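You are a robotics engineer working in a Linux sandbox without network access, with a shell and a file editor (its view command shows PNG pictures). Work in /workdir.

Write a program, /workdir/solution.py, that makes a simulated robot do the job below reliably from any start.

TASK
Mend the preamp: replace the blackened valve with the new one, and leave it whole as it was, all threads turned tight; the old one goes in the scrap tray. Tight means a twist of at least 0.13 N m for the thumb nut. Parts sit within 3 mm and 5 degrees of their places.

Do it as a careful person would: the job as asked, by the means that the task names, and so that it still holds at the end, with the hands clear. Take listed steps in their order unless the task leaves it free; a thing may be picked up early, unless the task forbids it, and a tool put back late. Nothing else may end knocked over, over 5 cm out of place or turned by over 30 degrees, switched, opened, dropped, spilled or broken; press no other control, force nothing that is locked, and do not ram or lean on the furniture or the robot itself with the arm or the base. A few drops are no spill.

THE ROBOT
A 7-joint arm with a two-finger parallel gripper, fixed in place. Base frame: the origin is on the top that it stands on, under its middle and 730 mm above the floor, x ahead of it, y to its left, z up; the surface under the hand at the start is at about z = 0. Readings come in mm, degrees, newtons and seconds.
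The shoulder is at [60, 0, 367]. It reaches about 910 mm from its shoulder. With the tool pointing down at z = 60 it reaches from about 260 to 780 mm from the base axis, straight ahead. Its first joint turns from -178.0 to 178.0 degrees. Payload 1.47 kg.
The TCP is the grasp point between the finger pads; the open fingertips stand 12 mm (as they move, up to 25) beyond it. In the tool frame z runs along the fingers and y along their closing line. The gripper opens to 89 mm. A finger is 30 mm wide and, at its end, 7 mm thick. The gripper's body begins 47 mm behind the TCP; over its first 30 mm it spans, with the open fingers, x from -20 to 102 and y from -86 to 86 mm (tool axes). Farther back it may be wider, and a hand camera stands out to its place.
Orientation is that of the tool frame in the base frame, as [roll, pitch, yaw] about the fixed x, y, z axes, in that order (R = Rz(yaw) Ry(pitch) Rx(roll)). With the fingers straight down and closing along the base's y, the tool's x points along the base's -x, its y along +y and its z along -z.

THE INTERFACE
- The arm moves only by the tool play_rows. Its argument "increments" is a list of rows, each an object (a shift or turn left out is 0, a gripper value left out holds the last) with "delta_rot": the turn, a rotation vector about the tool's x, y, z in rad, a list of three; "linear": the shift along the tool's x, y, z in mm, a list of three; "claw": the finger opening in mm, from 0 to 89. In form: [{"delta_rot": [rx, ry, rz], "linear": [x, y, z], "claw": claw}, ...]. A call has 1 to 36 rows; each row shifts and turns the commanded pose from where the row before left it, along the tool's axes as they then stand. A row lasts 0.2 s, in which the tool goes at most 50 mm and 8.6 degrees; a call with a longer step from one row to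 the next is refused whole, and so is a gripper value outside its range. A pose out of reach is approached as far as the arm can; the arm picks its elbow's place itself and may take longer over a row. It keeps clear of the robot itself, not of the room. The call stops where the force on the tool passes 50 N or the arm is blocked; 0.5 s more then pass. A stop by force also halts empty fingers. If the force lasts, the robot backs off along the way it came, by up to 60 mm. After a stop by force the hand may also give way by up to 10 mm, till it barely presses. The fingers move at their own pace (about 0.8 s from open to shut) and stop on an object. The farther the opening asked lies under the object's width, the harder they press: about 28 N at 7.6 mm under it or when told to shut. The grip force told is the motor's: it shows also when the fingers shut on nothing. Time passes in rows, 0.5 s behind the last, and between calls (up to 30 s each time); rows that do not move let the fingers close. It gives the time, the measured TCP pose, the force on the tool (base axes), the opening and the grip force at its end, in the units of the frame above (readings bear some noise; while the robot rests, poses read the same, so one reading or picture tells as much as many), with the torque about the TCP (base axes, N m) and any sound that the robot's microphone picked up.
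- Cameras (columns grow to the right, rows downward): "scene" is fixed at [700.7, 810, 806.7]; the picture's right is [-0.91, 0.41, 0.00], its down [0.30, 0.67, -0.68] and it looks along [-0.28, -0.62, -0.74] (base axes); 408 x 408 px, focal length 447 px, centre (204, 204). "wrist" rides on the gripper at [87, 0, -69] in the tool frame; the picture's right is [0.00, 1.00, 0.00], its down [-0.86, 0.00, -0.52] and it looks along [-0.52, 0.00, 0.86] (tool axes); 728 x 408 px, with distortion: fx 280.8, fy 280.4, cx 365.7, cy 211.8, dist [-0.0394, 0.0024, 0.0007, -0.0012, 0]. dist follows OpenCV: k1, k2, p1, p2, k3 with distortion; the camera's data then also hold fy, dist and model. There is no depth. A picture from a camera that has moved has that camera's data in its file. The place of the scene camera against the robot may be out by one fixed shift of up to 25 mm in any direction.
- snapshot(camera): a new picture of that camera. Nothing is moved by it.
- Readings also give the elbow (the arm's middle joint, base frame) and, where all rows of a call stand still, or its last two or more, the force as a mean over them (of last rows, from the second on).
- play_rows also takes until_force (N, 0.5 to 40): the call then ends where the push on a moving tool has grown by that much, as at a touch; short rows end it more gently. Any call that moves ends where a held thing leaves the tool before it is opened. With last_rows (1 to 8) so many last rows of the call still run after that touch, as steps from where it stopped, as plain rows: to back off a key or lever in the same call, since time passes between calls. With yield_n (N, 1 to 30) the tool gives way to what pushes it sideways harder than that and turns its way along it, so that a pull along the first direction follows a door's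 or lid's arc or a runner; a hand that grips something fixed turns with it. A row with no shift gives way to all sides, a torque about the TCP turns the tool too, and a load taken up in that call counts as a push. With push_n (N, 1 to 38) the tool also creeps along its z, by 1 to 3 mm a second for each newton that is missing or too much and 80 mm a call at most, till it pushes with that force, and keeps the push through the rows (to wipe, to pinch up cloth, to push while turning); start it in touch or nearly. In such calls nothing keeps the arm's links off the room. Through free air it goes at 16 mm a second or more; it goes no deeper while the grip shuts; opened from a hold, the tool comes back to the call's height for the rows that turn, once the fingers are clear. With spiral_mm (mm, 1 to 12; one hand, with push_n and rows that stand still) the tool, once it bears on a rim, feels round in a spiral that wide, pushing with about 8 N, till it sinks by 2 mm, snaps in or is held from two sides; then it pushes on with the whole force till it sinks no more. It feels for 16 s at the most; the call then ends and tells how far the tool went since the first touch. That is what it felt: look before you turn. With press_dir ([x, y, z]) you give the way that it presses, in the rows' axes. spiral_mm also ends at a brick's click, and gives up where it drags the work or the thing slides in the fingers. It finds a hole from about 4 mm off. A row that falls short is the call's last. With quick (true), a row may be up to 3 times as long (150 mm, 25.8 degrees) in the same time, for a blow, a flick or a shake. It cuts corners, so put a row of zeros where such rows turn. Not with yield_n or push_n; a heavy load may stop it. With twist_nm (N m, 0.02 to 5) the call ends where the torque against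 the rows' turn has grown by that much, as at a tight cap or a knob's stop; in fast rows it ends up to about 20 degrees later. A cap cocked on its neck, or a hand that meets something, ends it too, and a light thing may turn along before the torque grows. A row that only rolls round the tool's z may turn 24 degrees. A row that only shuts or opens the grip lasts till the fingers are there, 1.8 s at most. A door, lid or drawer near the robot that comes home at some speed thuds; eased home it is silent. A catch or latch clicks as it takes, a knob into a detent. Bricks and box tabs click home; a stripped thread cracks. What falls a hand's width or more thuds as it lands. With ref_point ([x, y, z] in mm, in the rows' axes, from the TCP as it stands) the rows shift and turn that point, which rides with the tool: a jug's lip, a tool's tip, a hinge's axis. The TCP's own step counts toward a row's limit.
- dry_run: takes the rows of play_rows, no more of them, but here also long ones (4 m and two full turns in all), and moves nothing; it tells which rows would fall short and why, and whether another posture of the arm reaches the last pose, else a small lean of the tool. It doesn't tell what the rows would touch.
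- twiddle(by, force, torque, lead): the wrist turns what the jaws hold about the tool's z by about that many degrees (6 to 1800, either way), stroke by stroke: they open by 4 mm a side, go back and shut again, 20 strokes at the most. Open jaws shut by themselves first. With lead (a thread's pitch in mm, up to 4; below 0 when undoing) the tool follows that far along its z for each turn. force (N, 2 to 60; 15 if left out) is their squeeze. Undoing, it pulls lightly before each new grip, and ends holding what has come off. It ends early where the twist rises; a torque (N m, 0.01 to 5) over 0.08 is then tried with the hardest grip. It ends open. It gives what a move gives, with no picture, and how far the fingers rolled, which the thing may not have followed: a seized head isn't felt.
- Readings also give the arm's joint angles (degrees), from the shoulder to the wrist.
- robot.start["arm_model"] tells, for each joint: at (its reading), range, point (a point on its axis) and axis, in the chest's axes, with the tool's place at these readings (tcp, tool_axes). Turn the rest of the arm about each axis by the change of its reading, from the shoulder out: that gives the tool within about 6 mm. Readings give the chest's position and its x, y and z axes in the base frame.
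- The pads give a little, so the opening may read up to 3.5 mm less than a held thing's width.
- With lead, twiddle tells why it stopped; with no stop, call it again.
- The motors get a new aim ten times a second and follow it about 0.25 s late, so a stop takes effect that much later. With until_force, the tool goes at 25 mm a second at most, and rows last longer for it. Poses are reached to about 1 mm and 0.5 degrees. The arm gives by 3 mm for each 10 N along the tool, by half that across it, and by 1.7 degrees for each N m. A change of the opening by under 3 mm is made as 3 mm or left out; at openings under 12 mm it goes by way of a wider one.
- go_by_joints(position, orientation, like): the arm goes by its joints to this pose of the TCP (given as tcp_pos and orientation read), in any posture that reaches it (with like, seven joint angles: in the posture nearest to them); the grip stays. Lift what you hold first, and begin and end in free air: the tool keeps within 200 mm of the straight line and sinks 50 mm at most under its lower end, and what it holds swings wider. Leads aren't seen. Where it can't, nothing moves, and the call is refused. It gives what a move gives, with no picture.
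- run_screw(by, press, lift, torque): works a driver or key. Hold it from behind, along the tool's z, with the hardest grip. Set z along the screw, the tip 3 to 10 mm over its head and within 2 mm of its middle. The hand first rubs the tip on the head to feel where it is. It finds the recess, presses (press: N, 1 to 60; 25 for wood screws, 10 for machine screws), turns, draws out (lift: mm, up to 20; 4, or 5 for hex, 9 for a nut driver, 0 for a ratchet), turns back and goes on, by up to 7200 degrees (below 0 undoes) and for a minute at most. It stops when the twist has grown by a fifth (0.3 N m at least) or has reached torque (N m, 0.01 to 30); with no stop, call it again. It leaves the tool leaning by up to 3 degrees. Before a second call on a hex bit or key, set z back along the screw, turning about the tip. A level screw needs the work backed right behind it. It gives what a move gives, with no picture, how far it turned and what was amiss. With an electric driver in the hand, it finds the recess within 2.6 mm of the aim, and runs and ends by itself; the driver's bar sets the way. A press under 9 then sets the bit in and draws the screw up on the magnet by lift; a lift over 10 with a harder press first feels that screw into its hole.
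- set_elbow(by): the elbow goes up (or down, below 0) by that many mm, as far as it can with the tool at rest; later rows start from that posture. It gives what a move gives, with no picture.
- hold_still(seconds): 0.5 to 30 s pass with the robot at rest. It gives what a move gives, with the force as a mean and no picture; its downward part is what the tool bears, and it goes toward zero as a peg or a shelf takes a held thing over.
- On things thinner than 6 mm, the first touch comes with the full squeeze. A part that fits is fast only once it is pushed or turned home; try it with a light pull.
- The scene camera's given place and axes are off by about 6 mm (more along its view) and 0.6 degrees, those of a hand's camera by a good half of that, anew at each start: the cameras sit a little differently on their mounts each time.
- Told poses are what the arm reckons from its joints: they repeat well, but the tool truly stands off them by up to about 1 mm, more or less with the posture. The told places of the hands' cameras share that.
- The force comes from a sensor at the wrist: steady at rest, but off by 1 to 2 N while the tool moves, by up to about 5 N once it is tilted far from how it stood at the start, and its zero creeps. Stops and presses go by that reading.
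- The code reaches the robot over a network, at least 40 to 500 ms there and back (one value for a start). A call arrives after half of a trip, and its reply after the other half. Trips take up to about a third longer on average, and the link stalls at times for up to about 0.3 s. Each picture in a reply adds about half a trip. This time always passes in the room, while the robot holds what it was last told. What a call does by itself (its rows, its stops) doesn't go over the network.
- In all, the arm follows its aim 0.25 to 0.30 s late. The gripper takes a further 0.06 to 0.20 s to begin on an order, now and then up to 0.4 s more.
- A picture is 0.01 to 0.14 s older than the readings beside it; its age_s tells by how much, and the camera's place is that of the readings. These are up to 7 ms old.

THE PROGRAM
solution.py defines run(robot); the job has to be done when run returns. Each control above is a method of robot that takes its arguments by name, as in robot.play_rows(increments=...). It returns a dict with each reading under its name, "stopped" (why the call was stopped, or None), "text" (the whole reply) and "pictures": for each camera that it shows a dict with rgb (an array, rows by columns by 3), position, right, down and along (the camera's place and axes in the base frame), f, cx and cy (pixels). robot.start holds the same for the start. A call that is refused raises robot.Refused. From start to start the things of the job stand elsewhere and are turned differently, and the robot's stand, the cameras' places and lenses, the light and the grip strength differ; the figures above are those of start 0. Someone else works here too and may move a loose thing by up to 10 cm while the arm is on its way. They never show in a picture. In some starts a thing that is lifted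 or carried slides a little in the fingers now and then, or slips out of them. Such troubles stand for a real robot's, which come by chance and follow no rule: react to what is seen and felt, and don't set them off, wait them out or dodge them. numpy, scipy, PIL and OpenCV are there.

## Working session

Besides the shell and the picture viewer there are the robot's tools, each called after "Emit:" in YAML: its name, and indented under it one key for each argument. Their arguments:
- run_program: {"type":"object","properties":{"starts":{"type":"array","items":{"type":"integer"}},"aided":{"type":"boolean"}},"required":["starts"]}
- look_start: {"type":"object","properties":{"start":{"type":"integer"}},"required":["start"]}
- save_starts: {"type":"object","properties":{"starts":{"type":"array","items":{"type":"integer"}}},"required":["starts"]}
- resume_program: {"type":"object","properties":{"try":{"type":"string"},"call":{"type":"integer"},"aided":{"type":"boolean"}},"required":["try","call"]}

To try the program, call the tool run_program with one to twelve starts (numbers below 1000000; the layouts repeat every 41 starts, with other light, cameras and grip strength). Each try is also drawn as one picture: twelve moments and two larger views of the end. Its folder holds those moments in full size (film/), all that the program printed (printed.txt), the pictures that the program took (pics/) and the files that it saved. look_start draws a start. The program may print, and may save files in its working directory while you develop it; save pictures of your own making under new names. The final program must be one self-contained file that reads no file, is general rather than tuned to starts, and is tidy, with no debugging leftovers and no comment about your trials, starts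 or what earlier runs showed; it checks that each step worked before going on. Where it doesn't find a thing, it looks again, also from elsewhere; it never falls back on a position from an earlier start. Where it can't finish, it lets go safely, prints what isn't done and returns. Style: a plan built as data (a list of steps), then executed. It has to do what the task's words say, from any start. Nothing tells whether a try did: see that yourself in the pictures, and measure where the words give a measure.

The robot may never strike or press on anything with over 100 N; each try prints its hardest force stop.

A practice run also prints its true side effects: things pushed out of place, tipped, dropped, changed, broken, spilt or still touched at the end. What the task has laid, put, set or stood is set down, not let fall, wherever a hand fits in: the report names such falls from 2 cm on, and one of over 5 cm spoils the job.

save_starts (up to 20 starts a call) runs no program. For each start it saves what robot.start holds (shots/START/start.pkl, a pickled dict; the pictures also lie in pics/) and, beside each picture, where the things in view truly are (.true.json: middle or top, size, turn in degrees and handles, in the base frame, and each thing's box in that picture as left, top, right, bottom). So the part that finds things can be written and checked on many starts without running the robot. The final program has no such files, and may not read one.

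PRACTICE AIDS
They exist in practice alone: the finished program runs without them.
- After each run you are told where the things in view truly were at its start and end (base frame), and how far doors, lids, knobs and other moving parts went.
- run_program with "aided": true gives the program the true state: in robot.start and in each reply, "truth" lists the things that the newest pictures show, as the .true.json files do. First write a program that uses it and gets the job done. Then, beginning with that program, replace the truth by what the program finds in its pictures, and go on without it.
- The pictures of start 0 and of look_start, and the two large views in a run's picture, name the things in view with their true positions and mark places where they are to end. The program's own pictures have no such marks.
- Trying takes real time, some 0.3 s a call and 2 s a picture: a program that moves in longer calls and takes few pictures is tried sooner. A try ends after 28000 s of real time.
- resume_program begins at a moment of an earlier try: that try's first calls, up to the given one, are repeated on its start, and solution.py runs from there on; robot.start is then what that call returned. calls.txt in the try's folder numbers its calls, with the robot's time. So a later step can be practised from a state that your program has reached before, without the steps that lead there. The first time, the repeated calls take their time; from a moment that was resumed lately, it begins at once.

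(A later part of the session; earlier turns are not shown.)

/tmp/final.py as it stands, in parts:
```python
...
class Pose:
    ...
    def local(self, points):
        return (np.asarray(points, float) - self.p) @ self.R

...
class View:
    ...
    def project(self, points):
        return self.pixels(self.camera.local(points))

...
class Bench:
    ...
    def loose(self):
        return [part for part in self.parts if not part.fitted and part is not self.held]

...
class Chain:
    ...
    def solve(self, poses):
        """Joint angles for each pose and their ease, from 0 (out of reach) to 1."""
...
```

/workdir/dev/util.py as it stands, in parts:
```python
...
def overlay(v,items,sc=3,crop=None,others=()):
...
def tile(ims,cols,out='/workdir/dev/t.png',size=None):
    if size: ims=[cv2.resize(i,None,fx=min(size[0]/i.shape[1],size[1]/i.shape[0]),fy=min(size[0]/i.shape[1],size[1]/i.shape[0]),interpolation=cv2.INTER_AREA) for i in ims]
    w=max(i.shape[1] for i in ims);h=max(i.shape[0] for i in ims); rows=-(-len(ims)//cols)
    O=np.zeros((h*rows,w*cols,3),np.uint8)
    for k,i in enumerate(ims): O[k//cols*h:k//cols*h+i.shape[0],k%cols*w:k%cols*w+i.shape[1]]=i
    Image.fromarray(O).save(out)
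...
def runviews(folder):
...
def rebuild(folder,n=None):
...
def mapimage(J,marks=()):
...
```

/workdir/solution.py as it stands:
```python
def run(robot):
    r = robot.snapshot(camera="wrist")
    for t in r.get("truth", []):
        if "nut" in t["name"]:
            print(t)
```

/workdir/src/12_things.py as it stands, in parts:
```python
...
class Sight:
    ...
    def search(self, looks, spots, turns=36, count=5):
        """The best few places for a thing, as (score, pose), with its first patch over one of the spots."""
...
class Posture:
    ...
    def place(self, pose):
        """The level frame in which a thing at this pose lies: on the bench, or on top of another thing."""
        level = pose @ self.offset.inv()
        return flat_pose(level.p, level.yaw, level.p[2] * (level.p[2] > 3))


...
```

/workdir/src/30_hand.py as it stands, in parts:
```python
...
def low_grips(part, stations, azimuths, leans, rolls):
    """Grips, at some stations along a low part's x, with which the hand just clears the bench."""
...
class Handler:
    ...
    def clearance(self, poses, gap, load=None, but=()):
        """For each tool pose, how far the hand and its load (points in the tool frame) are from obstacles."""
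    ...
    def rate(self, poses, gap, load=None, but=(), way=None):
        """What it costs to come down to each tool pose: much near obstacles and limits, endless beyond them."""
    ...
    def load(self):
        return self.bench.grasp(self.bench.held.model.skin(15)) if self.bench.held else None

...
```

```bash
cd /workdir && cat dev/edge.py; grep -n "def downward" -A 6 src/00_head.py; grep -n "def frame" -A 6 src/00_head.py; grep -l "take its thread" runs/*/printed.txt; cat dev/mk.sh dev/st
```

```text
# ---- development: stand each nut on its edge once, to practise righting it from above
_put0=Handler.put_aside; _done=set(); _low0=low_grips
def _put(s,*a):
    b=s.bench; part=b.held
    if part in b.nuts and part.name not in _done:
        _done.add(part.name)
        load=s.load
        turns=[downward(x,64) for x in AROUND]
        s.load=lambda: np.vstack([load(),hand_skin(19)[np.argsort((hand_skin(19)@turns[0].T)[:,2])[:2]]])
        rest=s.resting; s.resting=lambda *a: rest(*a).raised(1.5)
        goal=s.best_place(turns,NUT_FLAT,None); del s.load, s.resting
        s.travel(goal.raised(HOVER)); s.go(goal,step=10); s.release(); part.missed=True
        raise Failed('stood on edge')
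    return _put0(s,*a)
Handler.put_aside=_put
def low_grips(part,st,az,leans,rolls):
    return _low0(part,st,az,(0,) if part.posture is NUT_ON_EDGE else leans,rolls)
_plan0=make_plan
def make_plan(job): return _plan0(job)[:5]
68:def downward(degrees, lean=0.0):
69-    """Fingers down with the camera toward an azimuth, then leant so that they point that way."""
70-    return frame(-UP, heading(degrees)) @ turn("y", lean)
71-
72-
73-@dataclass
74-class Pose:
61:def frame(z, x):
62-    """The frame with this z axis whose x axis lies nearest to x."""
63-    z = unit(z)
64-    x = unit(x - z * (x @ z))
65-    return np.column_stack([x, np.cross(z, x), z])
66-
67-
runs/049_start144/printed.txt
#!/bin/bash
# mk.sh [tries] [extra files]
cd /workdir && T=${1:-6}; shift; cat src/*.py dev/trace.py "$@" | sed "s/^TRIES = 6/TRIES = $T/" > solution.py && python -c "import ast;ast.parse(open('/workdir/solution.py').read())"
#!/usr/bin/env python3
import sys,glob,re
for f in sorted(glob.glob(f'/workdir/runs/{sys.argv[1]}_start*/trace.txt'),key=lambda s:int(re.search(r'start(\d+)',s)[1])):
    out=[];step=''
    for l in open(f):
        if l.startswith('=='): step=l[3:].strip(); out.append('|')
        m=re.search(r'touch<(line_up|sink|press_home) +\{.until_force.: ([\d.]+)\} \[[^\]]*, ([\d.]+)\]',l)
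        if m: out.append(m[1][0]+m[3])
        m=re.search(r'twiddle.*rolled: ([-\d.]+)',l)
        if m: out.append('tw'+m[1].split('.')[0]+('!' if 'rose' in l else ''))
        if 'FAILED' in l: out.append('F')
        if 'heard' in l: out.append(l.split('heard: ')[1].split()[0])
    print(re.search(r'start\d+',f)[0],re.sub(r'(\| )+','| ',' '.join(out)))
```

```bash
cd /workdir && cat dev/util.py; cat dev/t4.py
```

```text
import glob,json,pickle,sys,os,numpy as np,cv2
from PIL import Image
def source(): return ''.join(open(f).read() for f in sorted(glob.glob('/workdir/src/*.py')))
exec(compile(source(),'/workdir/solution.py','exec'),globals())
CAMT=Pose(vec(87.6,0.0,-69.4),np.column_stack([vec(0,1,0),vec(-0.857,0,-0.515),vec(-0.515,0,0.857)]))
def load(png,mount,gap=89,camt=None):
    pic=json.load(open(png.replace('.png','.json'))); pic['rgb']=np.array(Image.open(png).convert('RGB'))
    v=View(pic,mount)
    if 'wrist' in png: v.tool=v.told@(camt or CAMT).inv(); v.blinds=[(hand_model(gap),v.tool)]
    return v
def overlay(v,items,sc=3,crop=None,others=()):
    im=cv2.resize(np.clip(v.rgb*1.25,0,255).astype(np.uint8),None,fx=sc,fy=sc,interpolation=cv2.INTER_CUBIC)
    al=[]
    for m,pose in items:
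        eye=pose.local(v.camera.p); P,T=m.edges(eye); W=pose(P)
        k=v.shows(W,owner=m)&~m.hides(eye,P)
        for o,w in others: k&=~o.hides(w.local(v.camera.p),w.local(W),1.0)
        uv=(v.project(W[k])+0.5)*sc-0.5; al.append(uv)
        for u in uv: cv2.circle(im,(int(round(u[0]*16)),int(round(u[1]*16))),16,(0,255,255),-1,cv2.LINE_AA,4)
    if crop=='auto':
        al=np.vstack(al)
        if len(al):
            lo=np.maximum(al.min(0)-30,0).astype(int); hi=(al.max(0)+30).astype(int); im=im[lo[1]:hi[1],lo[0]:hi[0]]
    elif crop: im=im[crop[1]*sc:crop[3]*sc,crop[0]*sc:crop[2]*sc]
    return im
def tile(ims,cols,out='/workdir/dev/t.png',size=None):
    if size: ims=[cv2.resize(i,None,fx=min(size[0]/i.shape[1],size[1]/i.shape[0]),fy=min(size[0]/i.shape[1],size[1]/i.shape[0]),interpolation=cv2.INTER_AREA) for i in ims]
    w=max(i.shape[1] for i in ims);h=max(i.shape[0] for i in ims); rows=-(-len(ims)//cols)
    O=np.zeros((h*rows,w*cols,3),np.uint8)
    for k,i in enumerate(ims): O[k//cols*h:k//cols*h+i.shape[0],k%cols*w:k%cols*w+i.shape[1]]=i
    Image.fromarray(O).save(out)
np.set_printoptions(precision=2,suppress=True,linewidth=170)
def collected(folder):
    log,truth,cp,cR,az=pickle.load(open(folder+'/log.pkl','rb')); files=sorted(glob.glob(folder+'/pics/*wrist.png'))[1:]
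    cam=Pose(cp,cR); mount=np.zeros(6); out={}
    for (tag,pic,gap,*_),f in zip(log,files):
        pic=dict(pic,rgb=np.array(Image.open(f).convert('RGB'))); v=View(pic,mount); v.tool=v.told@cam.inv(); v.blinds=[(hand_model(gap),v.tool)]; v.gap=gap
        out.setdefault(tag,[]).append(v)
    T={}
    for t in truth: T[t['name'] if not(t['name']=='valve' and t['centre'][2]<30) else 'spare']=flat_pose(t['centre'],t['yaw'])
    T['preamp']=flat_pose(T['valve guard'].p,T['valve guard'].yaw)
    return out,T,mount
def dimfit(build,D0,groups,free,spans=(6,5,4,3,2,2,1.5,1.5),prior=2):
    "groups: list of [views, pose, slack6]"
    D=dict(D0); n=len(free); x=np.r_[[D[k] for k in free],np.zeros(6*len(groups))]; x0=x.copy()
    sl=np.r_[np.full(n,prior),np.concatenate([g[2] for g in groups])]
    def setx(x):
        D.update(zip(free,x[:n])); return build(type('D',(),D)),[g[1].nudged(x[n+6*i:n+6*i+6]) for i,g in enumerate(groups)]
    for span in spans:
        m,ps=setx(x); obs=[]
        for gi,g in enumerate(groups):
            for v in g[0]:
                A=ps[gi]; eye=A.local(v.camera.p); P,T=m.edges(eye); k=np.where(v.shows(A(P),span+2)&~m.hides(eye,P))[0]
                uv=v.project(A(P[k])); t=unit(v.project(A(P[k]+.01*T[k]))-uv); nn=t[:,::-1]*(1,-1); off,st=find_edges(v,uv,nn,span)
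                obs.append((gi,v,k,uv+nn*off[:,None],nn,np.sqrt(np.clip((st-.15)/.6,0,1))))
        def res(x):
            m,ps=setx(x); r=[]
            for gi,v,k,q,nn,w in obs:
                A=ps[gi]; P,T=m.edges(A.local(v.camera.p)); r.append(w*((v.project(A(P[np.minimum(k,len(P)-1)]))-q)*nn).sum(1)/(0.3*span))
            return np.concatenate(r+[(x-x0)/sl])
        r=res(x); J=np.stack([(res(x+1e-6*e)-r)/1e-6 for e in np.eye(len(x))],1); N=len(r)-len(x); d=np.zeros(len(x))
        for it in range(5):
            w=1/(1+(r+J@d)**2); w[N:]=1; d=-np.linalg.solve(J.T@(J*w[:,None]),J.T@(w*r))
        x=x+d
    print('res',np.median(np.abs(res(x)[:N]))*.3*span,{k:round(float(D[k]),2) for k in free})
    return setx(x)
def runviews(folder):
    R=pickle.load(open(folder+'/views.pkl','rb')); files=sorted(glob.glob(folder+'/pics/*wrist.png')); files=files[len(files)-len(R):]; out={}
    models={'guard':guard_model(),'nut':nut_model(),'valve':valve_model(46,12)}
    for r,f in zip(R,files):
        pic=json.load(open(f.replace('.png','.json'))); pic['rgb']=np.array(Image.open(f).convert('RGB'))
        v=View(pic,r['mount']); v.told=Pose(*r['told']); v.tool=Pose(*r['tool']); v.blinds=[(hand_model(r['gap']),v.tool)]; v.r=r; v.file=f
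        v.parts={k:(p[1] and Pose(*p[1])) for k,p in r['parts'].items()}; v.held=None
        if r['held']:
            v.held=models[r['held'].split()[-1]]; v.grasp=Pose(*r['grasp']); v.blinds.append((v.held,v.tool@v.grasp))
        out[r['n']]=v
    return out
def rebuild(folder,n=None):
    "a Job as it stood at look n, with the ground of the last survey before it"
    V=runviews('/workdir/runs/'+folder); ns=sorted(V); n=max(k for k in ns if n is None or k<=n); v=V[n]
    st=pickle.load(open('/workdir/shots/0/start.pkl','rb'))
    class R: start=st
    J=Job(R()); b=J.bench; S=[k for k in ns if V[k].tool.p[2]>320 and k<=n]; S=[k for k in S if k>S[-1]-12]
    b.old.home=b.new.home=Pose(vec(30,0,36))
    def setparts(v):
        b.parts=[p for p in b.parts if p.name in v.r['parts']]
        for p in b.parts:
            fitted,pose=v.r['parts'][p.name]; p.fitted=fitted; p.pose=pose and Pose(*pose)
        b.set_fitted(b.guard,b.guard.fitted)
        for p in b.parts:
            if p.pose: p.posture=p.postures[0] if 'valve' not in p.name else STANDING if p.pose.tilt<30 else LYING
        b.held=next((p for p in b.parts if p.name==v.r['held']),None); b.grasp=v.held and v.grasp
    nxt=[k for k in ns if k>S[-1]]; setparts(V[nxt[0]] if nxt else v)
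    b.wood=wood_hues([V[k] for k in S]); b.ground=Ground(Sight([V[k] for k in S],b.wood),b.things()); setparts(v)
    J.arm.aim=J.arm.pose=v.tool; J.arm.gap=v.r['gap']; J.views=[V[k] for k in S]; J.V=V
    return J
def mapimage(J,marks=()):
    g=J.bench.ground; S=Sight(J.views,J.bench.wood)
    col=np.zeros((len(g.cells),3)); w=np.zeros(len(g.cells))
    for v in J.views:
        k=v.shows(g.cells)&(w==0); col[k]=v.colours(g.cells[k]); w[k]=1
    a=np.clip(g.mapped(col.T).transpose(1,2,0)*1.3,0,255); b=a*0.5
    b[...,0]+=np.clip(g.heights*1.5,0,127); b[...,2]+=(g.room>6)*120
    b[g.mapped(np.min([m.distance(p.local(g.cells+UP*5)) for m,p in J.bench.things()],0))<3]=255,255,0
    for m in marks: b[g.index(m)]=0,255,0
    for r in (310,670,780): b[g.index(circle(r,0,200)+J.chain.foot)]=255,255,255
    f=lambda x: cv2.resize(np.ascontiguousarray(x[220+20:220+190,220-60:220+150][::-1,::-1]).astype(np.uint8),None,fx=2.5,fy=2.5,interpolation=cv2.INTER_NEAREST)
    return [f(a),f(b)]
from util import *
for n in (320,347,370,393):
    J=rebuild('048_start134',n); b=J.bench; part=b.guard
    def pick(part,grips,*a):
        poses=[part.place@g for _,g in grips]; c=vec(*(c for c,_ in grips))+J.rate(poses,part.opening,but=[part]); print(np.isfinite(c).sum(),np.sort(c)[:4],grips[c.argmin()][1].p,180-grips[c.argmin()][1].tilt,part.opening)
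        return True
    J.pick_up=pick; J.seize(part)
```

```bash
cd /workdir && python3 - <<'EOF'
import glob,re,collections
C=collections.Counter(); n=0
for f in sorted(glob.glob('runs/0*/printed.txt')):
    t=open(f).read(); s=open(f.replace('printed.txt','solution.py')).read()
    if 'DROPS' in s or 'stood on edge' in s or 'make_plan' not in s: continue
    n+=1
    for m in re.finditer(r'Trying to (.*?): the (.*?) slipped',t): C[m[1].replace('left ','').replace('right ','')]+=1
print(n); [print(v,k) for k,v in C.most_common()]
EOF
for s in 143 147 148 141 146; do echo "--$s"; cut -c1-170 runs/049_start$s/printed.txt | head -8; done
```

```text
107
13 take off the thumb nut
5 put the guard back
4 fit the new valve
3 screw on the thumb nut
--143
DROP ('blackened valve', 0) [117.0, 152.0, 132.0]
Trying to lay the blackened valve in the scrap tray: the blackened valve slipped out of the jaws.
DROP ('guard', 1) [1.0, 4.0, 15.0]
Trying to put the guard back: the guard slipped out of the jaws.
Trying to put the guard back: the guard isn't where it was.
Trying to put the guard back: the arm didn't get there: None.
Trying to put the guard back: the arm didn't get there: None.
Trying to put the guard back: the arm didn't get there: None.
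--147
DROP ('guard', 0) [0.0, -0.0, 41.0]
Trying to take off the guard: the guard slipped out of the jaws.
DROP ('guard', 1) [-0.0, -4.0, 15.0]
Trying to put the guard back: the guard slipped out of the jaws.
Trying to put the guard back: can't find the guard.
Trying to put the guard back: can't find the guard.
Trying to put the guard back: the arm didn't get there: None.
Trying to put the guard back: the arm didn't get there: None.
--148
DROP ('blackened valve', 0) [0.0, 0.0, 90.0]
Trying to lay the blackened valve in the scrap tray: the blackened valve slipped out of the jaws.
DROP ('guard', 1) [-0.0, 3.0, 15.0]
Trying to put the guard back: the guard slipped out of the jaws.
Trying to put the guard back: the guard isn't where it was.
Trying to put the guard back: the guard isn't where it was.
Trying to put the guard back: the arm didn't get there: None.
Trying to put the guard back: the arm didn't get there: None.
--141
DROP ('guard', 0) [95.0, 152.0, 59.0]
Trying to take off the guard: the guard slipped out of the jaws.
Trying to fit the new valve: the new valve lies out of reach.
Trying to fit the new valve: the new valve lies out of reach.
Trying to fit the new valve: the new valve lies out of reach.
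Trying to fit the new valve: the new valve lies out of reach.
Trying to fit the new valve: the new valve lies out of reach.
Trying to fit the new valve: the new valve lies out of reach.
--146
DROP ('new valve', 0) [-45.0, -109.0, 23.0]
Trying to fit the new valve: the new valve slipped out of the jaws.
Trying to fit the new valve: the new valve lies out of reach.
Trying to fit the new valve: the new valve lies out of reach.
Trying to fit the new valve: the new valve lies out of reach.
Trying to fit the new valve: the new valve lies out of reach.
Trying to fit the new valve: the new valve lies out of reach.
Not done: fit the new valve; put the guard back; screw on the left thumb nut; screw on the right thumb nut; slide the preamp back; look the work over.
```

```bash
cd /workdir && sed -n 1,134p src/00_head.py | sed -n 1,60p; grep -n "NEAR_HOME\|^ON_BENCH\|^NEAR_BENCH\|^AT_HOME\|^OFF_BENCH\|^IN_JAWS\|ROLLED_OVER =" src/10_fit.py; grep -n "^def best_fit" -A 22 src/10_fit.py
```

```text
"""Mend the valve preamp: nuts off, guard off, valves swapped, guard on, nuts tight.

Things are found in the hand camera's pictures by fitting the edges of simple
models to them; the same fit calibrates the camera on its mount.  The job is a
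list of steps (see make_plan), each of which checks its own result.
Lengths are in mm, angles in degrees unless they are rotation vectors.
"""
from contextlib import suppress
from dataclasses import dataclass, field
from functools import cached_property
from itertools import product

import cv2
import numpy as np
from scipy import ndimage
from scipy.spatial.transform import Rotation


class Failed(Exception):
    """A step did not work, and may be tried again."""


# ------------------------------------------------------------------ geometry

UP = np.array([0.0, 0.0, 1.0])


def vec(*parts):
    return np.array(parts, float)


def unit(v):
    return v / np.maximum(np.linalg.norm(v, axis=-1, keepdims=True), 1e-9)


def turn(axis, degrees):
    return Rotation.from_euler(axis, degrees, degrees=True).as_matrix()


def turn_by(rotvec):
    return Rotation.from_rotvec(rotvec).as_matrix()


def turn_between(a, b):
    """The rotation vector, in a's axes, that takes the frame a to the frame b."""
    return Rotation.from_matrix(a.T @ b).as_rotvec()


def heading(degrees):
    return vec(np.cos(np.radians(degrees)), np.sin(np.radians(degrees)), 0)


def azimuth(v):
    return float(np.degrees(np.arctan2(v[1], v[0])))


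def wrap(degrees):
    return (degrees + 180) % 360 - 180


294:ON_BENCH = vec(FREE, FREE, 1e-3, 1e-5, 1e-5, FREE)
295:NEAR_BENCH = vec(FREE, FREE, 1.0, 0.002, 0.002, FREE)
297:ROLLED_OVER = vec(0.5, 5, 5, 0.2, 0.01, 1e-4)
298:AT_HOME = vec(0.4, 0.4, 5, 1e-5, 1e-5, 1e-5)
299:NEAR_HOME = vec(4, 4, 5, 0.01, 0.04, 0.04)
300:IN_JAWS = vec(3, 0.7, 2, 0.003, 0.001, 0.008)
301:OFF_BENCH = vec(FREE, FREE, FREE, 0.01, 0.01, FREE)
342:def best_fit(views, model, guesses, slack, axes=None):
343-    """The fit that matches best from some guesses, of which the likeliest come first."""
344-    best = guesses[0], 0.0
345-    for guess in guesses:
346-        best = max(best, fit(views, model, guess, slack, axes=axes), key=lambda entry: entry[1])
347-        if best[1] > 0.85:
348-            break
349-    return best
350-
351-
```

```bash
cd /workdir && python3 - <<'EOF'
import glob,re
for f in sorted(glob.glob('runs/0*/printed.txt')):
    t=open(f).read(); s=open(f.replace('printed.txt','solution.py')).read()
    if 'DROPS' in s or 'stood on edge' in s or 'make_plan' not in s: continue
    if re.search(r'(guard|valve) slipped',t):
        L=open(f.replace('printed','trace')).read().split('\n')
        for i,l in enumerate(L):
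            if 'slipped' in l and ('guard' in l or 'valve' in l):
                p=[x for x in L[:i] if x.startswith('#') and 'look' not in x][-1]
                print(f[5:18],l.strip()[11:22],p[:95],'OK' if 'mended' in t else 'FAIL')
EOF
cat > dev/q20.py <<'EOF'
from util import *
ims=[]
for s in (143,147,148):
    V=runviews(f'/workdir/runs/049_start{s}'); L=open(f'/workdir/runs/049_start{s}/trace.txt').read().split('\n')
    i=max(k for k,l in enumerate(L) if 'DROP' in l); ns=[int(l.split()[0][1:]) for l in L[i:] if l.endswith(' look')]
    print(s,ns[:10])
    for n in ns[4:7]:
        v=V[n]; c=v.project(v.parts['preamp']((0,0,100))).astype(int); x=np.clip(c[0]-150,0,428); y=np.clip(c[1]-100,0,208)
        ims.append(cv2.resize(np.clip(v.rgb[y:y+200,x:x+300]*1.3,0,255).astype(np.uint8),None,fx=1.4,fy=1.4,interpolation=cv2.INTER_CUBIC))
tile(ims,3)
EOF
cd dev && python q20.py
```

```text
030_start7/pr new valve s #197 369.80 pick_up<stand_new_valve<fit_new_valve  [494.3, 236.5, 53.3] az -58.90 q7 152 F [-0. FAIL
034_start7/pr guard slipp #300 514.40 swing<travel<line_up  [630.1, 150.5, 180.0] az 104.80 q7 -89 F [-0.1, 0.8, -0.4] Mz FAIL
038_start10/p new valve s #210 364.20 pick_up<seize<fetch  [280.1, 728.2, 71.7] az 135.70 q7 -100 F [-0.2, 0.5, 0.4] Mz 0 OK
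038_start13/p guard slipp #346 568.60 travel<line_up<fit_guard  [479.9, -30.6, 180.1] az 30.20 q7 -34 F [-0.1, -0.1, 0.2] OK
041_start25/p guard slipp #323 509.80 travel<line_up<fit_guard  [504.9, 270.6, 78.6] az 59.90 q7 -27 F [0.4, -0.2, 0.6] M OK
045_start104/ new valve s #216 402.60 pick_up<seize<fetch  [706.9, 416.5, 68.3] az -13.00 q7 82 F [-0.6, -0.6, -0.1] Mz 0 OK
047_start108/ guard slipp #287 503.60 travel<line_up<fit_guard  [306.6, 342.8, 76.6] az 59.90 q7 -6 F [-0.4, -0.4, -0.3]  OK
047_start121/ new valve s #238 469.10 travel<put_aside<stand_up  [494.9, 240.1, 179.3] az -44.80 q7 138 F [-0.5, -0.2, 0. OK
048_start134/ guard slipp #296 480.30 travel<line_up<fit_guard  [395.5, 180.7, 80.2] az -29.90 q7 59 F [0.1, -0.2, -0.2]  OK
143 [332, 335, 338, 341, 344, 347, 350, 355, 361, 364]
147 [370, 373, 376, 379, 382, 385, 388, 391, 394, 398]
148 [373, 376, 379, 382, 385, 390, 396, 399, 402, 405]
```

View /workdir/dev/t.png

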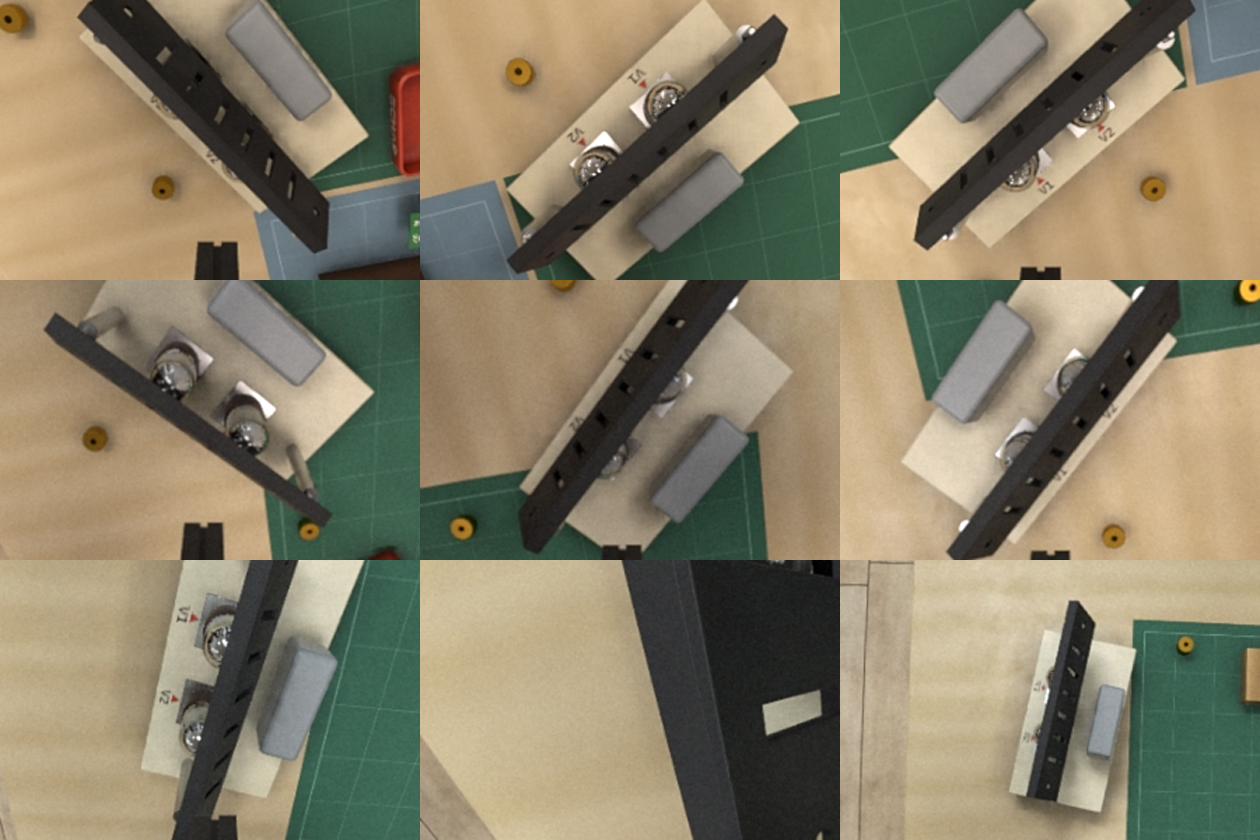

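```bash
cd /workdir && grep -n "== fit the new" -A 30 runs/049_start141/trace.txt | cut -c1-160 | grep -v "search\|best(" | head -24; cat > dev/q21.py <<'EOF'
from util import *
L=open('/workdir/runs/049_start141/trace.txt').read().split('\n')
i=min(k for k,l in enumerate(L) if 'out of reach' in l); n=[int(l.split()[0][1:]) for l in L[:i] if l.endswith(' look')][-1]
print(n)
J=rebuild('049_start141',n); b=J.bench; part=b.new
v=J.V[n]
tile(mapimage(J,[part.pose.p])+[np.clip(v.rgb*1.3,0,255).astype(np.uint8)],2,size=(640,430))
skews = [end + skew for end in (0, 180) for skew in range(-45, 46, 15)]
grips = low_grips(part, (42,), skews, (0, 18, -18, 35, -35, 50, 62), (0, 10, -10, 20, -20))
poses=[part.place@g for _,g in grips]
ease=J.chain.solve(poses)[1]; room=J.clearance(poses,part.width+9,but=[part])
print(part.pose.p,part.place.yaw,(ease>0.08).sum(),np.sort(room[ease>0.08])[-8:], np.isfinite(J.rate(poses,part.width+9,but=[part])).sum())
for o in b.loose():
    if o is not part: print(o.name,o.pose.p,np.sort(J.clearance(poses,part.width+9,but=[part,o])[ease>0.08])[-3:])
EOF
cd dev && python q21.py
```

```text
267:== fit the new valve 18
268-#209 407.50 swing<travel<inspect  [798.0, 191.4, 205.3] az 50.50 q7 -52 F [0.1, 0.9, -0.5] Mz -0.04 gap 43.20  
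269-#211 look
274-   seen new valve True [868.34 242.19  15.3 ] 133.37 
275-   FAILED the new valve lies out of reach
276-#212 412.60 grip<get_clear<recover  [798.1, 189.9, 205.0] az 50.50 q7 -53 F [0.0, 1.0, -0.3] Mz -0.04 gap 57.10  
277-#213 414.50 survey<recover  [790.9, 188.7, 329.5] az 50.80 q7 -48 F [0.0, 1.0, -0.5] Mz -0.04 gap 0.00  
278-#214 417.40 swing<view_from_above<survey  [357.9, 295.5, 390.3] az 44.60 q7 0 F [0.3, 1.2, -0.2] Mz -0.05 gap 0.00  
279-#216 look
280-#217 421.90 swing<view_from_above<survey  [577.2, 239.2, 390.0] az 24.60 q7 0 F [0.3, 0.8, -0.1] Mz -0.03 gap 0.00  
281-#219 look
282-#220 426.50 swing<view_from_above<survey  [478.6, 35.1, 390.3] az 5.10 q7 0 F [0.7, 1.0, 0.0] Mz -0.08 gap 0.00  
283-#222 look
284-#223 430.90 swing<view_from_above<survey  [405.6, 158.7, 389.7] az 24.60 q7 0 F [0.3, 0.6, 0.0] Mz 0.00 gap 0.00  
285-#225 look
287-   seen preamp True [493.85 397.07   0.76] -88.18 
289-   seen scrap tray True [719.76 210.91  -0.  ] -39.13 
291-   fit 214 match 0.81 moved [-0.09 -0.08  0.26] [0.   0.   0.03]
292-   fit 214 match 0.81 moved [-0.1  -0.07  0.31] [-0.    0.01  0.03]
293-   fit 214 match 0.81 moved [-0.09 -0.08  0.26] [0.   0.   0.03]
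294-   fit 214 match 0.81 moved [-0.1  -0.07  0.31] [-0.    0.01  0.03]
295-   seen guard True [648.66 305.69  10.26] -122.48 
297-   seen left thumb nut True [378.   361.64   0.02] 135.00 
211
[869.41 242.56  15.02] 132.8092306728648 22 [0.   0.   0.   0.32 0.32 0.47 0.47 3.15] 1
preamp [493.62 396.34   0.55] [0.47 0.47 3.15]
scrap tray [719.58 211.69  -0.  ] [7.01 7.18 7.68]
guard [648.75 305.47   9.87] [0.47 0.47 3.15]
left thumb nut [378.21 361.48  -0.01] [0.47 0.47 3.15]
right thumb nut [504.05 198.11   0.03] [0.47 0.47 3.15]
```

View /workdir/dev/t.png

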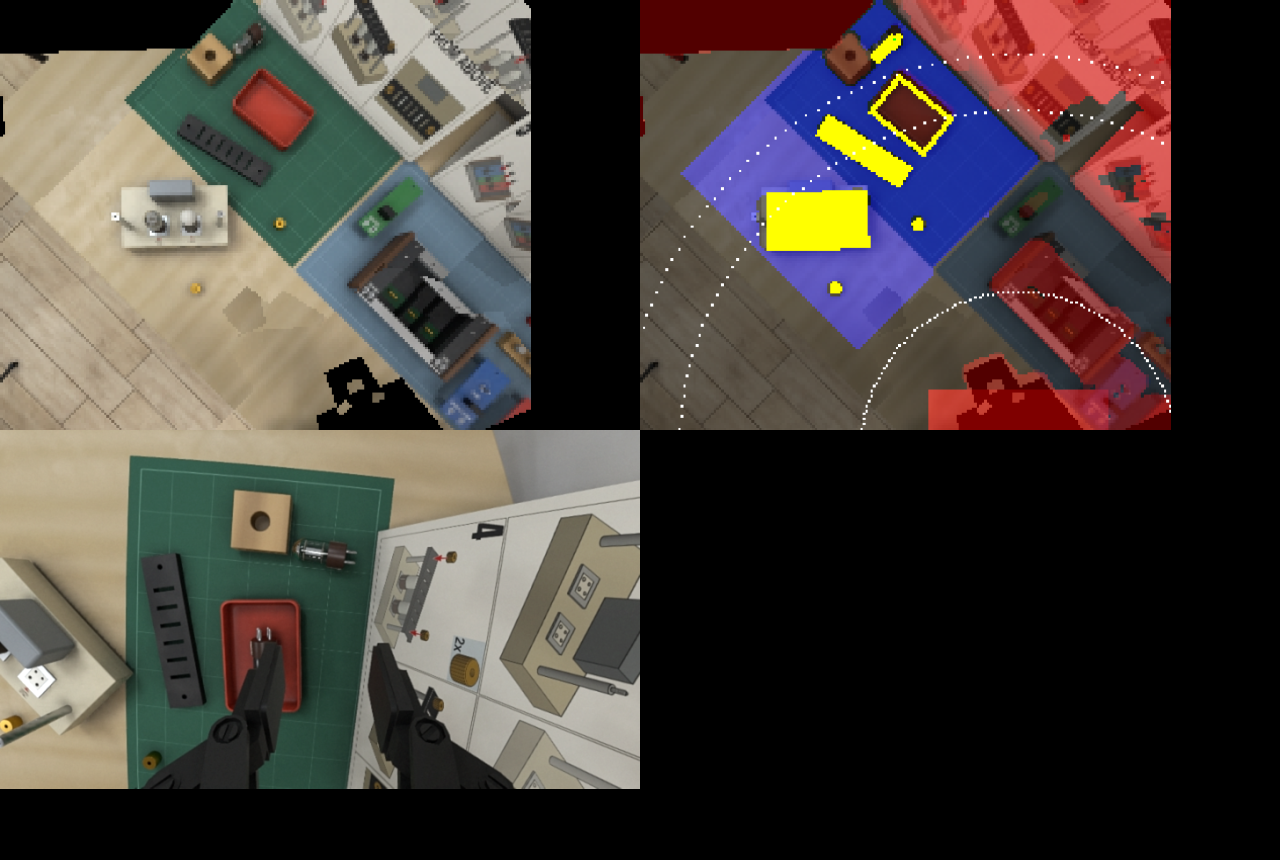

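```bash
cd /workdir && ls -d runs/*start18 runs/*start100 runs/*start59 2>/dev/null; for r in $(ls -d runs/*start18 runs/*start100 | tail -2); do grep "== fit the new" -A 22 $r/trace.txt | cut -c1-170 | grep -v "search\|best(\| fit " | head -14; done; cat > dev/q22.py <<'EOF'
from util import *
J=rebuild('049_start141',211); b=J.bench; part=b.new
skews = [end + skew for end in (0, 180) for skew in range(-60, 61, 8)]
keys=list(product((42,30,52,10), skews, (0, 10,18,26, -18, 35, -35, 43,50,56, 62), (0, 10, -10, 20, -20,30,-30,40,-40)))
grips = low_grips(part, (42,30,52,10), skews, (0, 10,18,26, -18, 35, -35, 43,50,56, 62), (0, 10, -10, 20, -20,30,-30,40,-40))
poses=[part.place@g for _,g in grips]
ease=J.chain.solve(poses)[1]; k=np.flatnonzero(ease>0.08); room=J.clearance([poses[i] for i in k],part.width+9,but=[part]); rate=J.rate([poses[i] for i in k],part.width+9,but=[part])
for j in np.argsort(-room)[:28]: print(keys[k[j]],round(room[j],1),round(ease[k[j]],2),round(rate[j],1),np.round(grips[k[j]][1].p,1))
EOF
cd dev && python q22.py; grep -n "^def hand_model" -A 45 ../src/10_fit.py
```

```text
runs/018_start18
runs/038_start18
runs/045_start100
#202 345.00 swing<travel<inspect  [802.1, 193.6, 204.8] az 50.90 q7 -52 F [-0.8, 0.4, 0.0] Mz -0.05 gap 43.20  
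#204 look
   seen new valve True [871.07 242.02  15.34] 135.78 err [0.  1.3] true z 15.0 yaw -153.0 tilt 92
#205 349.10 swing<travel<approach  [811.9, 264.8, 179.6] az -9.20 q7 37 F [-0.3, 0.9, -0.2] Mz -0.06 gap 43.20  
#206 354.20 touch<touch<travel {'until_force': 10} [812.9, 264.6, 71.7] az -9.00 q7 39 F [-0.4, 0.4, 0.0] Mz -0.04 gap 43.20  
#208 look
   seen new valve True [870.01 241.63  15.38] 133.93 err [-0.7  1.2] true z 15.0 yaw -153.0 tilt 92
#209 356.80 come_down<close_on<pick_up  [818.7, 267.7, 62.5] az -9.80 q7 39 F [-0.4, 0.3, 0.3] Mz -0.03 gap 43.20  
#210 359.30 touch<touch<come_down {'until_force': 6} [837.5, 270.1, 34.9] az -9.80 q7 36 F [-0.4, 0.5, 0.0] Mz -0.04 gap 43.20  
#211 361.10 grip<shut_on<close_on  [837.5, 270.1, 35.1] az -9.80 q7 37 F [-0.5, 0.5, 0.3] Mz -0.06 gap 28.40  
   hold [29.15 -0.   35.73] [156.33  64.18 -25.97]
#212 362.40 pick_up<seize<fetch  [837.7, 270.9, 44.5] az -9.80 q7 37 F [-0.4, 0.5, -0.3] Mz -0.05 gap 28.40  
#213 364.00 pick_up<seize<fetch  [811.3, 264.6, 69.5] az -9.80 q7 40 F [-0.4, 0.3, -0.4] Mz -0.04 gap 28.40  
#214 366.30 travel<put_aside<fetch  [811.2, 265.2, 179.6] az -9.80 q7 37 F [-0.4, 0.3, 0.4] Mz -0.03 gap 28.40  
#218 420.00 swing<travel<inspect  [775.7, 217.7, 203.9] az 25.30 q7 -15 F [-0.1, 0.3, 0.4] Mz -0.01 gap 0.00  
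#220 look
   seen new valve True [869.16 240.52  15.33] 126.19 
#221 424.60 swing<travel<approach  [811.8, 257.5, 180.1] az -19.00 q7 26 F [-0.4, 0.7, 0.6] Mz -0.06 gap 0.00  
#222 426.30 grip<travel<approach  [811.7, 257.4, 180.2] az -19.00 q7 26 F [-0.3, 0.5, 0.6] Mz -0.04 gap 36.80  
#223 431.60 touch<touch<travel {'until_force': 10} [811.8, 257.7, 72.8] az -19.00 q7 25 F [-0.1, 0.6, 0.8] Mz -0.05 gap 36.80  
#225 look
   seen new valve True [869.06 240.07  16.32] 129.37 
#226 435.00 come_down<close_on<pick_up  [818.3, 260.1, 64.7] az -18.50 q7 24 F [-0.4, 0.6, 0.7] Mz -0.04 gap 36.80  
#227 437.70 touch<touch<come_down {'until_force': 6} [837.6, 266.9, 38.5] az -18.50 q7 25 F [-0.5, 0.6, 0.6] Mz -0.06 gap 36.80  
#228 439.20 grip<shut_on<close_on  [838.0, 267.2, 40.1] az -18.60 q7 25 F [-0.7, 0.6, 3.1] Mz -0.05 gap 26.40  
   hold [28.18 -0.   32.78] [123.7   63.65 -59.13]
#229 440.70 pick_up<seize<fetch  [837.8, 267.2, 47.9] az -18.50 q7 25 F [-0.4, 0.7, 0.2] Mz -0.07 gap 25.60  
#230 442.00 pick_up<seize<fetch  [811.3, 256.7, 73.8] az -18.50 q7 24 F [-0.4, 0.8, 0.2] Mz -0.07 gap 25.60  
(10, 208, 43, 20) 15.1 0.44 0.7 [12.7  7.3 38.1]
(10, 200, 26, 30) 14.0 0.39 0.9 [ 8.4  8.  40.9]
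(10, 208, 35, 20) 14.0 0.23 1.7 [10.7  6.5 38.5]
(10, 208, 35, 30) 13.2 0.44 inf [ 9.6  8.7 41. ]
(10, 216, 50, 10) 12.3 0.39 1.1 [14.7  6.5 33.7]
(10, 12, -18, -40) 12.1 0.48 2.7 [ 6.8  9.9 41.7]
(30, 224, 35, 30) 11.7 0.55 0.8 [27.2  8.2 41. ]
(30, 216, 26, 30) 11.7 0.47 0.9 [26.2  7.2 40.9]
(42, 232, 35, 40) 11.6 0.67 0.8 [36.3  9.1 45.5]
(42, 240, 43, 40) 11.2 0.74 0.8 [36.5  9.9 48.8]
(30, 224, 35, 20) 11.0 0.63 1.1 [28.9  6.4 38.5]
(30, 216, 35, 20) 11.0 0.66 1.2 [29.8  6.5 38.5]
(10, 216, 43, 10) 11.0 0.23 2.1 [13.2  5.5 34.5]
(30, 224, 43, 20) 11.0 0.22 2.4 [30.6  7.8 38.1]
(10, 216, 43, 20) 11.0 0.42 inf [11.7  7.6 38.1]
(30, 216, 35, 30) 10.7 0.43 inf [28.4  8.5 41. ]
(52, 240, 35, 40) 10.5 0.56 0.9 [45.1  8.2 45.5]
(30, 224, 35, 40) 10.2 0.61 0.9 [25.6  9.8 45.5]
(10, 200, 35, 30) 10.2 0.47 1.2 [10.8  8.7 41. ]
(30, 240, 50, 20) 10.1 0.43 1.2 [29.6  9.  37.3]
(30, 232, 43, 30) 10.1 0.52 1.0 [27.7  9.2 40.6]
(30, 232, 43, 20) 10.0 0.4 inf [29.5  7.8 38.1]
(30, 208, 26, 30) 9.8 0.61 1.1 [27.3  7.7 40.9]
(10, 192, 26, 30) 9.2 0.37 1.6 [ 9.5  8.1 40.9]
(10, 208, 50, 20) 9.1 0.46 1.4 [14.5  7.9 37.3]
(10, 200, 43, 20) 8.3 0.25 2.4 [13.7  6.8 38.1]
(42, 224, 26, 40) 8.1 0.51 1.4 [35.7  8.3 42.2]
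(30, 20, -18, -30) 7.5 0.12 3.4 [26.2  7.2 40.3]
137:def hand_model(gap):
138-    """The fingers and the gripper's body as they stand in the hand camera's way, in the tool frame."""
139-    tip, half = finger_tip(gap), gap / 2
140-    model = Model().box(-38, 38, -55, 55, -160, -68)
141-    for inner, outer, width, z0, z1 in ((0, 7, 15, tip - 20, tip), (0, 15, 15, tip - 46, tip - 19),
142-                                        (4, 38, 18, tip - 72, tip - 46), (10, 70, 18, -100, tip - 62)):
143-        model.box(-width, width, half + inner, half + outer, z0, z1)
144-        model.box(-width, width, -half - outer, -half - inner, z0, z1)
145-    return model
146-
147-
148-def hand_bulk(gap):
149-    """The room that the fingers take up, and that of the gripper with its camera and the wrist."""
150-    tip, half = finger_tip(gap), gap / 2
151-    fingers = Model()
152-    body = (Model().box(-38, 38, -62, 62, -160, -68).box(78, 132, -20, 20, -110, -62)
153-            .box(38, 110, -20, 20, -160, -100).box(-60, -33, -25, 25, -135, -98).drum(0, 0, -320, -160, 60)
154-            .box(-22, 22, -half - 52, half + 52, -85, tip - 46))
155-    for side in (-1, 1):
156-        fingers.box(-15, 15, *sorted(side * (half + vec(0, 7))), tip - 20, tip)
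157-        fingers.box(-15, 15, *sorted(side * (half + vec(0, 15))), tip - 46, tip - 19)
158-    return fingers, body
159-
160-
161-def hand_skin(gap):
162-    fingers, body = hand_bulk(gap)
163-    return np.vstack([fingers.skin(15), body.skin(32)])
164-
165-
166-# ------------------------------------------------------------------ pictures
167-
168-class View:
169-    """A picture, with its camera's place and its blinds: the models and poses of what is in its way."""
170-
171-    def __init__(self, picture, mount=None):
172-        self.rgb = np.asarray(picture["rgb"], np.float32)
173-        self.told = Pose(np.array(picture["position"], float),
174-                         np.column_stack([picture[k] for k in ("right", "down", "along")]))
175-        self.focal = vec(picture["f"], picture.get("fy", picture["f"]))
176-        self.centre = vec(picture["cx"], picture["cy"])
177-        self.dist = np.array(picture.get("dist", np.zeros(5)), float)
178-        self.mount = np.zeros(6) if mount is None else mount
179-        self.tool, self.blinds = None, []
180-        self.tone = np.sqrt(cv2.GaussianBlur(self.rgb, (0, 0), 0.6) + 10)
181-
182-    @property
```

```bash
cd /workdir && cat > dev/q23.py <<'EOF'
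from util import *
L=open('/workdir/runs/049_start146/trace.txt').read().split('\n')
i=min(k for k,l in enumerate(L) if 'out of reach' in l); n=[int(l.split()[0][1:]) for l in L[:i] if l.endswith(' look')][-1]
J=rebuild('049_start146',n); b=J.bench; part=b.new; v=J.V[n]
print(b.preamp.pose.local(part.pose.p), part.place.yaw-b.preamp.pose.yaw, part.pose.tilt)
tile([overlay(v,[(part.model,part.pose)],sc=1)],1)
skews = [end + skew for end in (0, 180) for skew in range(-45, 46, 15)]
A=((42,10,56), skews, (0, 18, -18, 35, -35, 50, 62), (0, 10, -10, 20, -20))
keys=list(product(*A)); grips = low_grips(part, *A)
poses=[part.place@g for _,g in grips]
ease=J.chain.solve(poses)[1]; k=np.flatnonzero(ease>0.08); room=J.clearance([poses[i] for i in k],part.width+9,but=[part]); rate=J.rate([poses[i] for i in k],part.width+9,but=[part])
for j in np.argsort(-room)[:8]: print(keys[k[j]],round(room[j],1),round(ease[k[j]],2),round(rate[j],1),np.round(grips[k[j]][1].p,1))
EOF
cd dev && python q23.py
```

```text
[ 16.43 -58.55  14.15] 171.6776977593748 91.6262614137693
(42, -45, 0, 0) 0.0 1.0 inf [42.   0.  27.3]
(42, -45, 0, 10) 0.0 1.0 inf [40.2 -1.8 30.6]
(42, -45, 0, -10) 0.0 1.0 inf [43.8  1.8 30.6]
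(42, -45, 0, 20) 0.0 1.0 inf [38.4 -3.6 34.4]
(42, -45, 0, -20) 0.0 1.0 inf [45.6  3.6 34.4]
(42, -45, 18, 0) 0.0 0.99 inf [42.8 -0.8 30.7]
(42, -45, 18, 10) 0.0 0.41 inf [40.8 -2.7 34.1]
(42, -45, 18, -10) 0.0 1.0 inf [44.7  1.2 34.1]
```

View /workdir/dev/t.png

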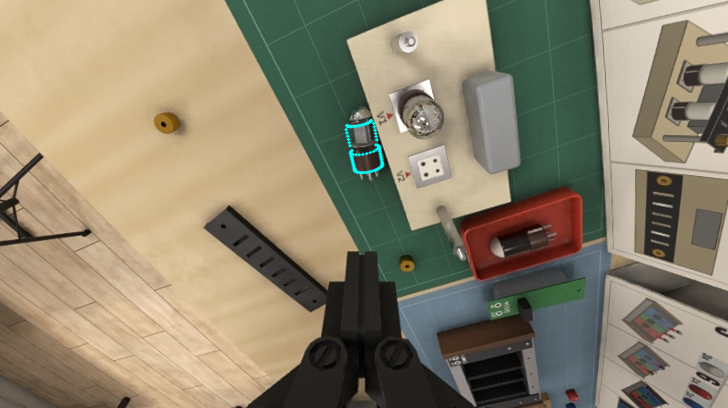

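```bash
cd /workdir && grep -n "^def finger_tip" -A 4 src/10_fit.py; python3 - <<'EOF'
import glob,json,numpy as np
r=[]
for f in glob.glob('shots/*/pics/*.true.json')+glob.glob('shots/*/*.true.json'):
    d=json.load(open(f)); d=d if isinstance(d,list) else d.get('things',d)
    for t in d:
        if t['name'] in('valve','scrap tray','valve preamp') and 'centre' in t: r.append((round(float(np.hypot(t['centre'][0]-60,t['centre'][1]))),t['name']))
print(sorted(set(r))[:6],sorted(set(r))[-4:])
EOF
```

```text
3:def finger_tip(gap):
4-    """How far the fingertips stand beyond the TCP; they swing on 55 mm links."""
5-    return float(np.sqrt(55.0 ** 2 - (gap / 2 - 9) ** 2) - 30.0)
6-
7-
[(302, 'scrap tray'), (318, 'valve preamp'), (327, 'valve'), (364, 'scrap tray'), (375, 'scrap tray'), (387, 'valve')] [(807, 'valve'), (817, 'valve'), (826, 'valve'), (835, 'valve')]
```

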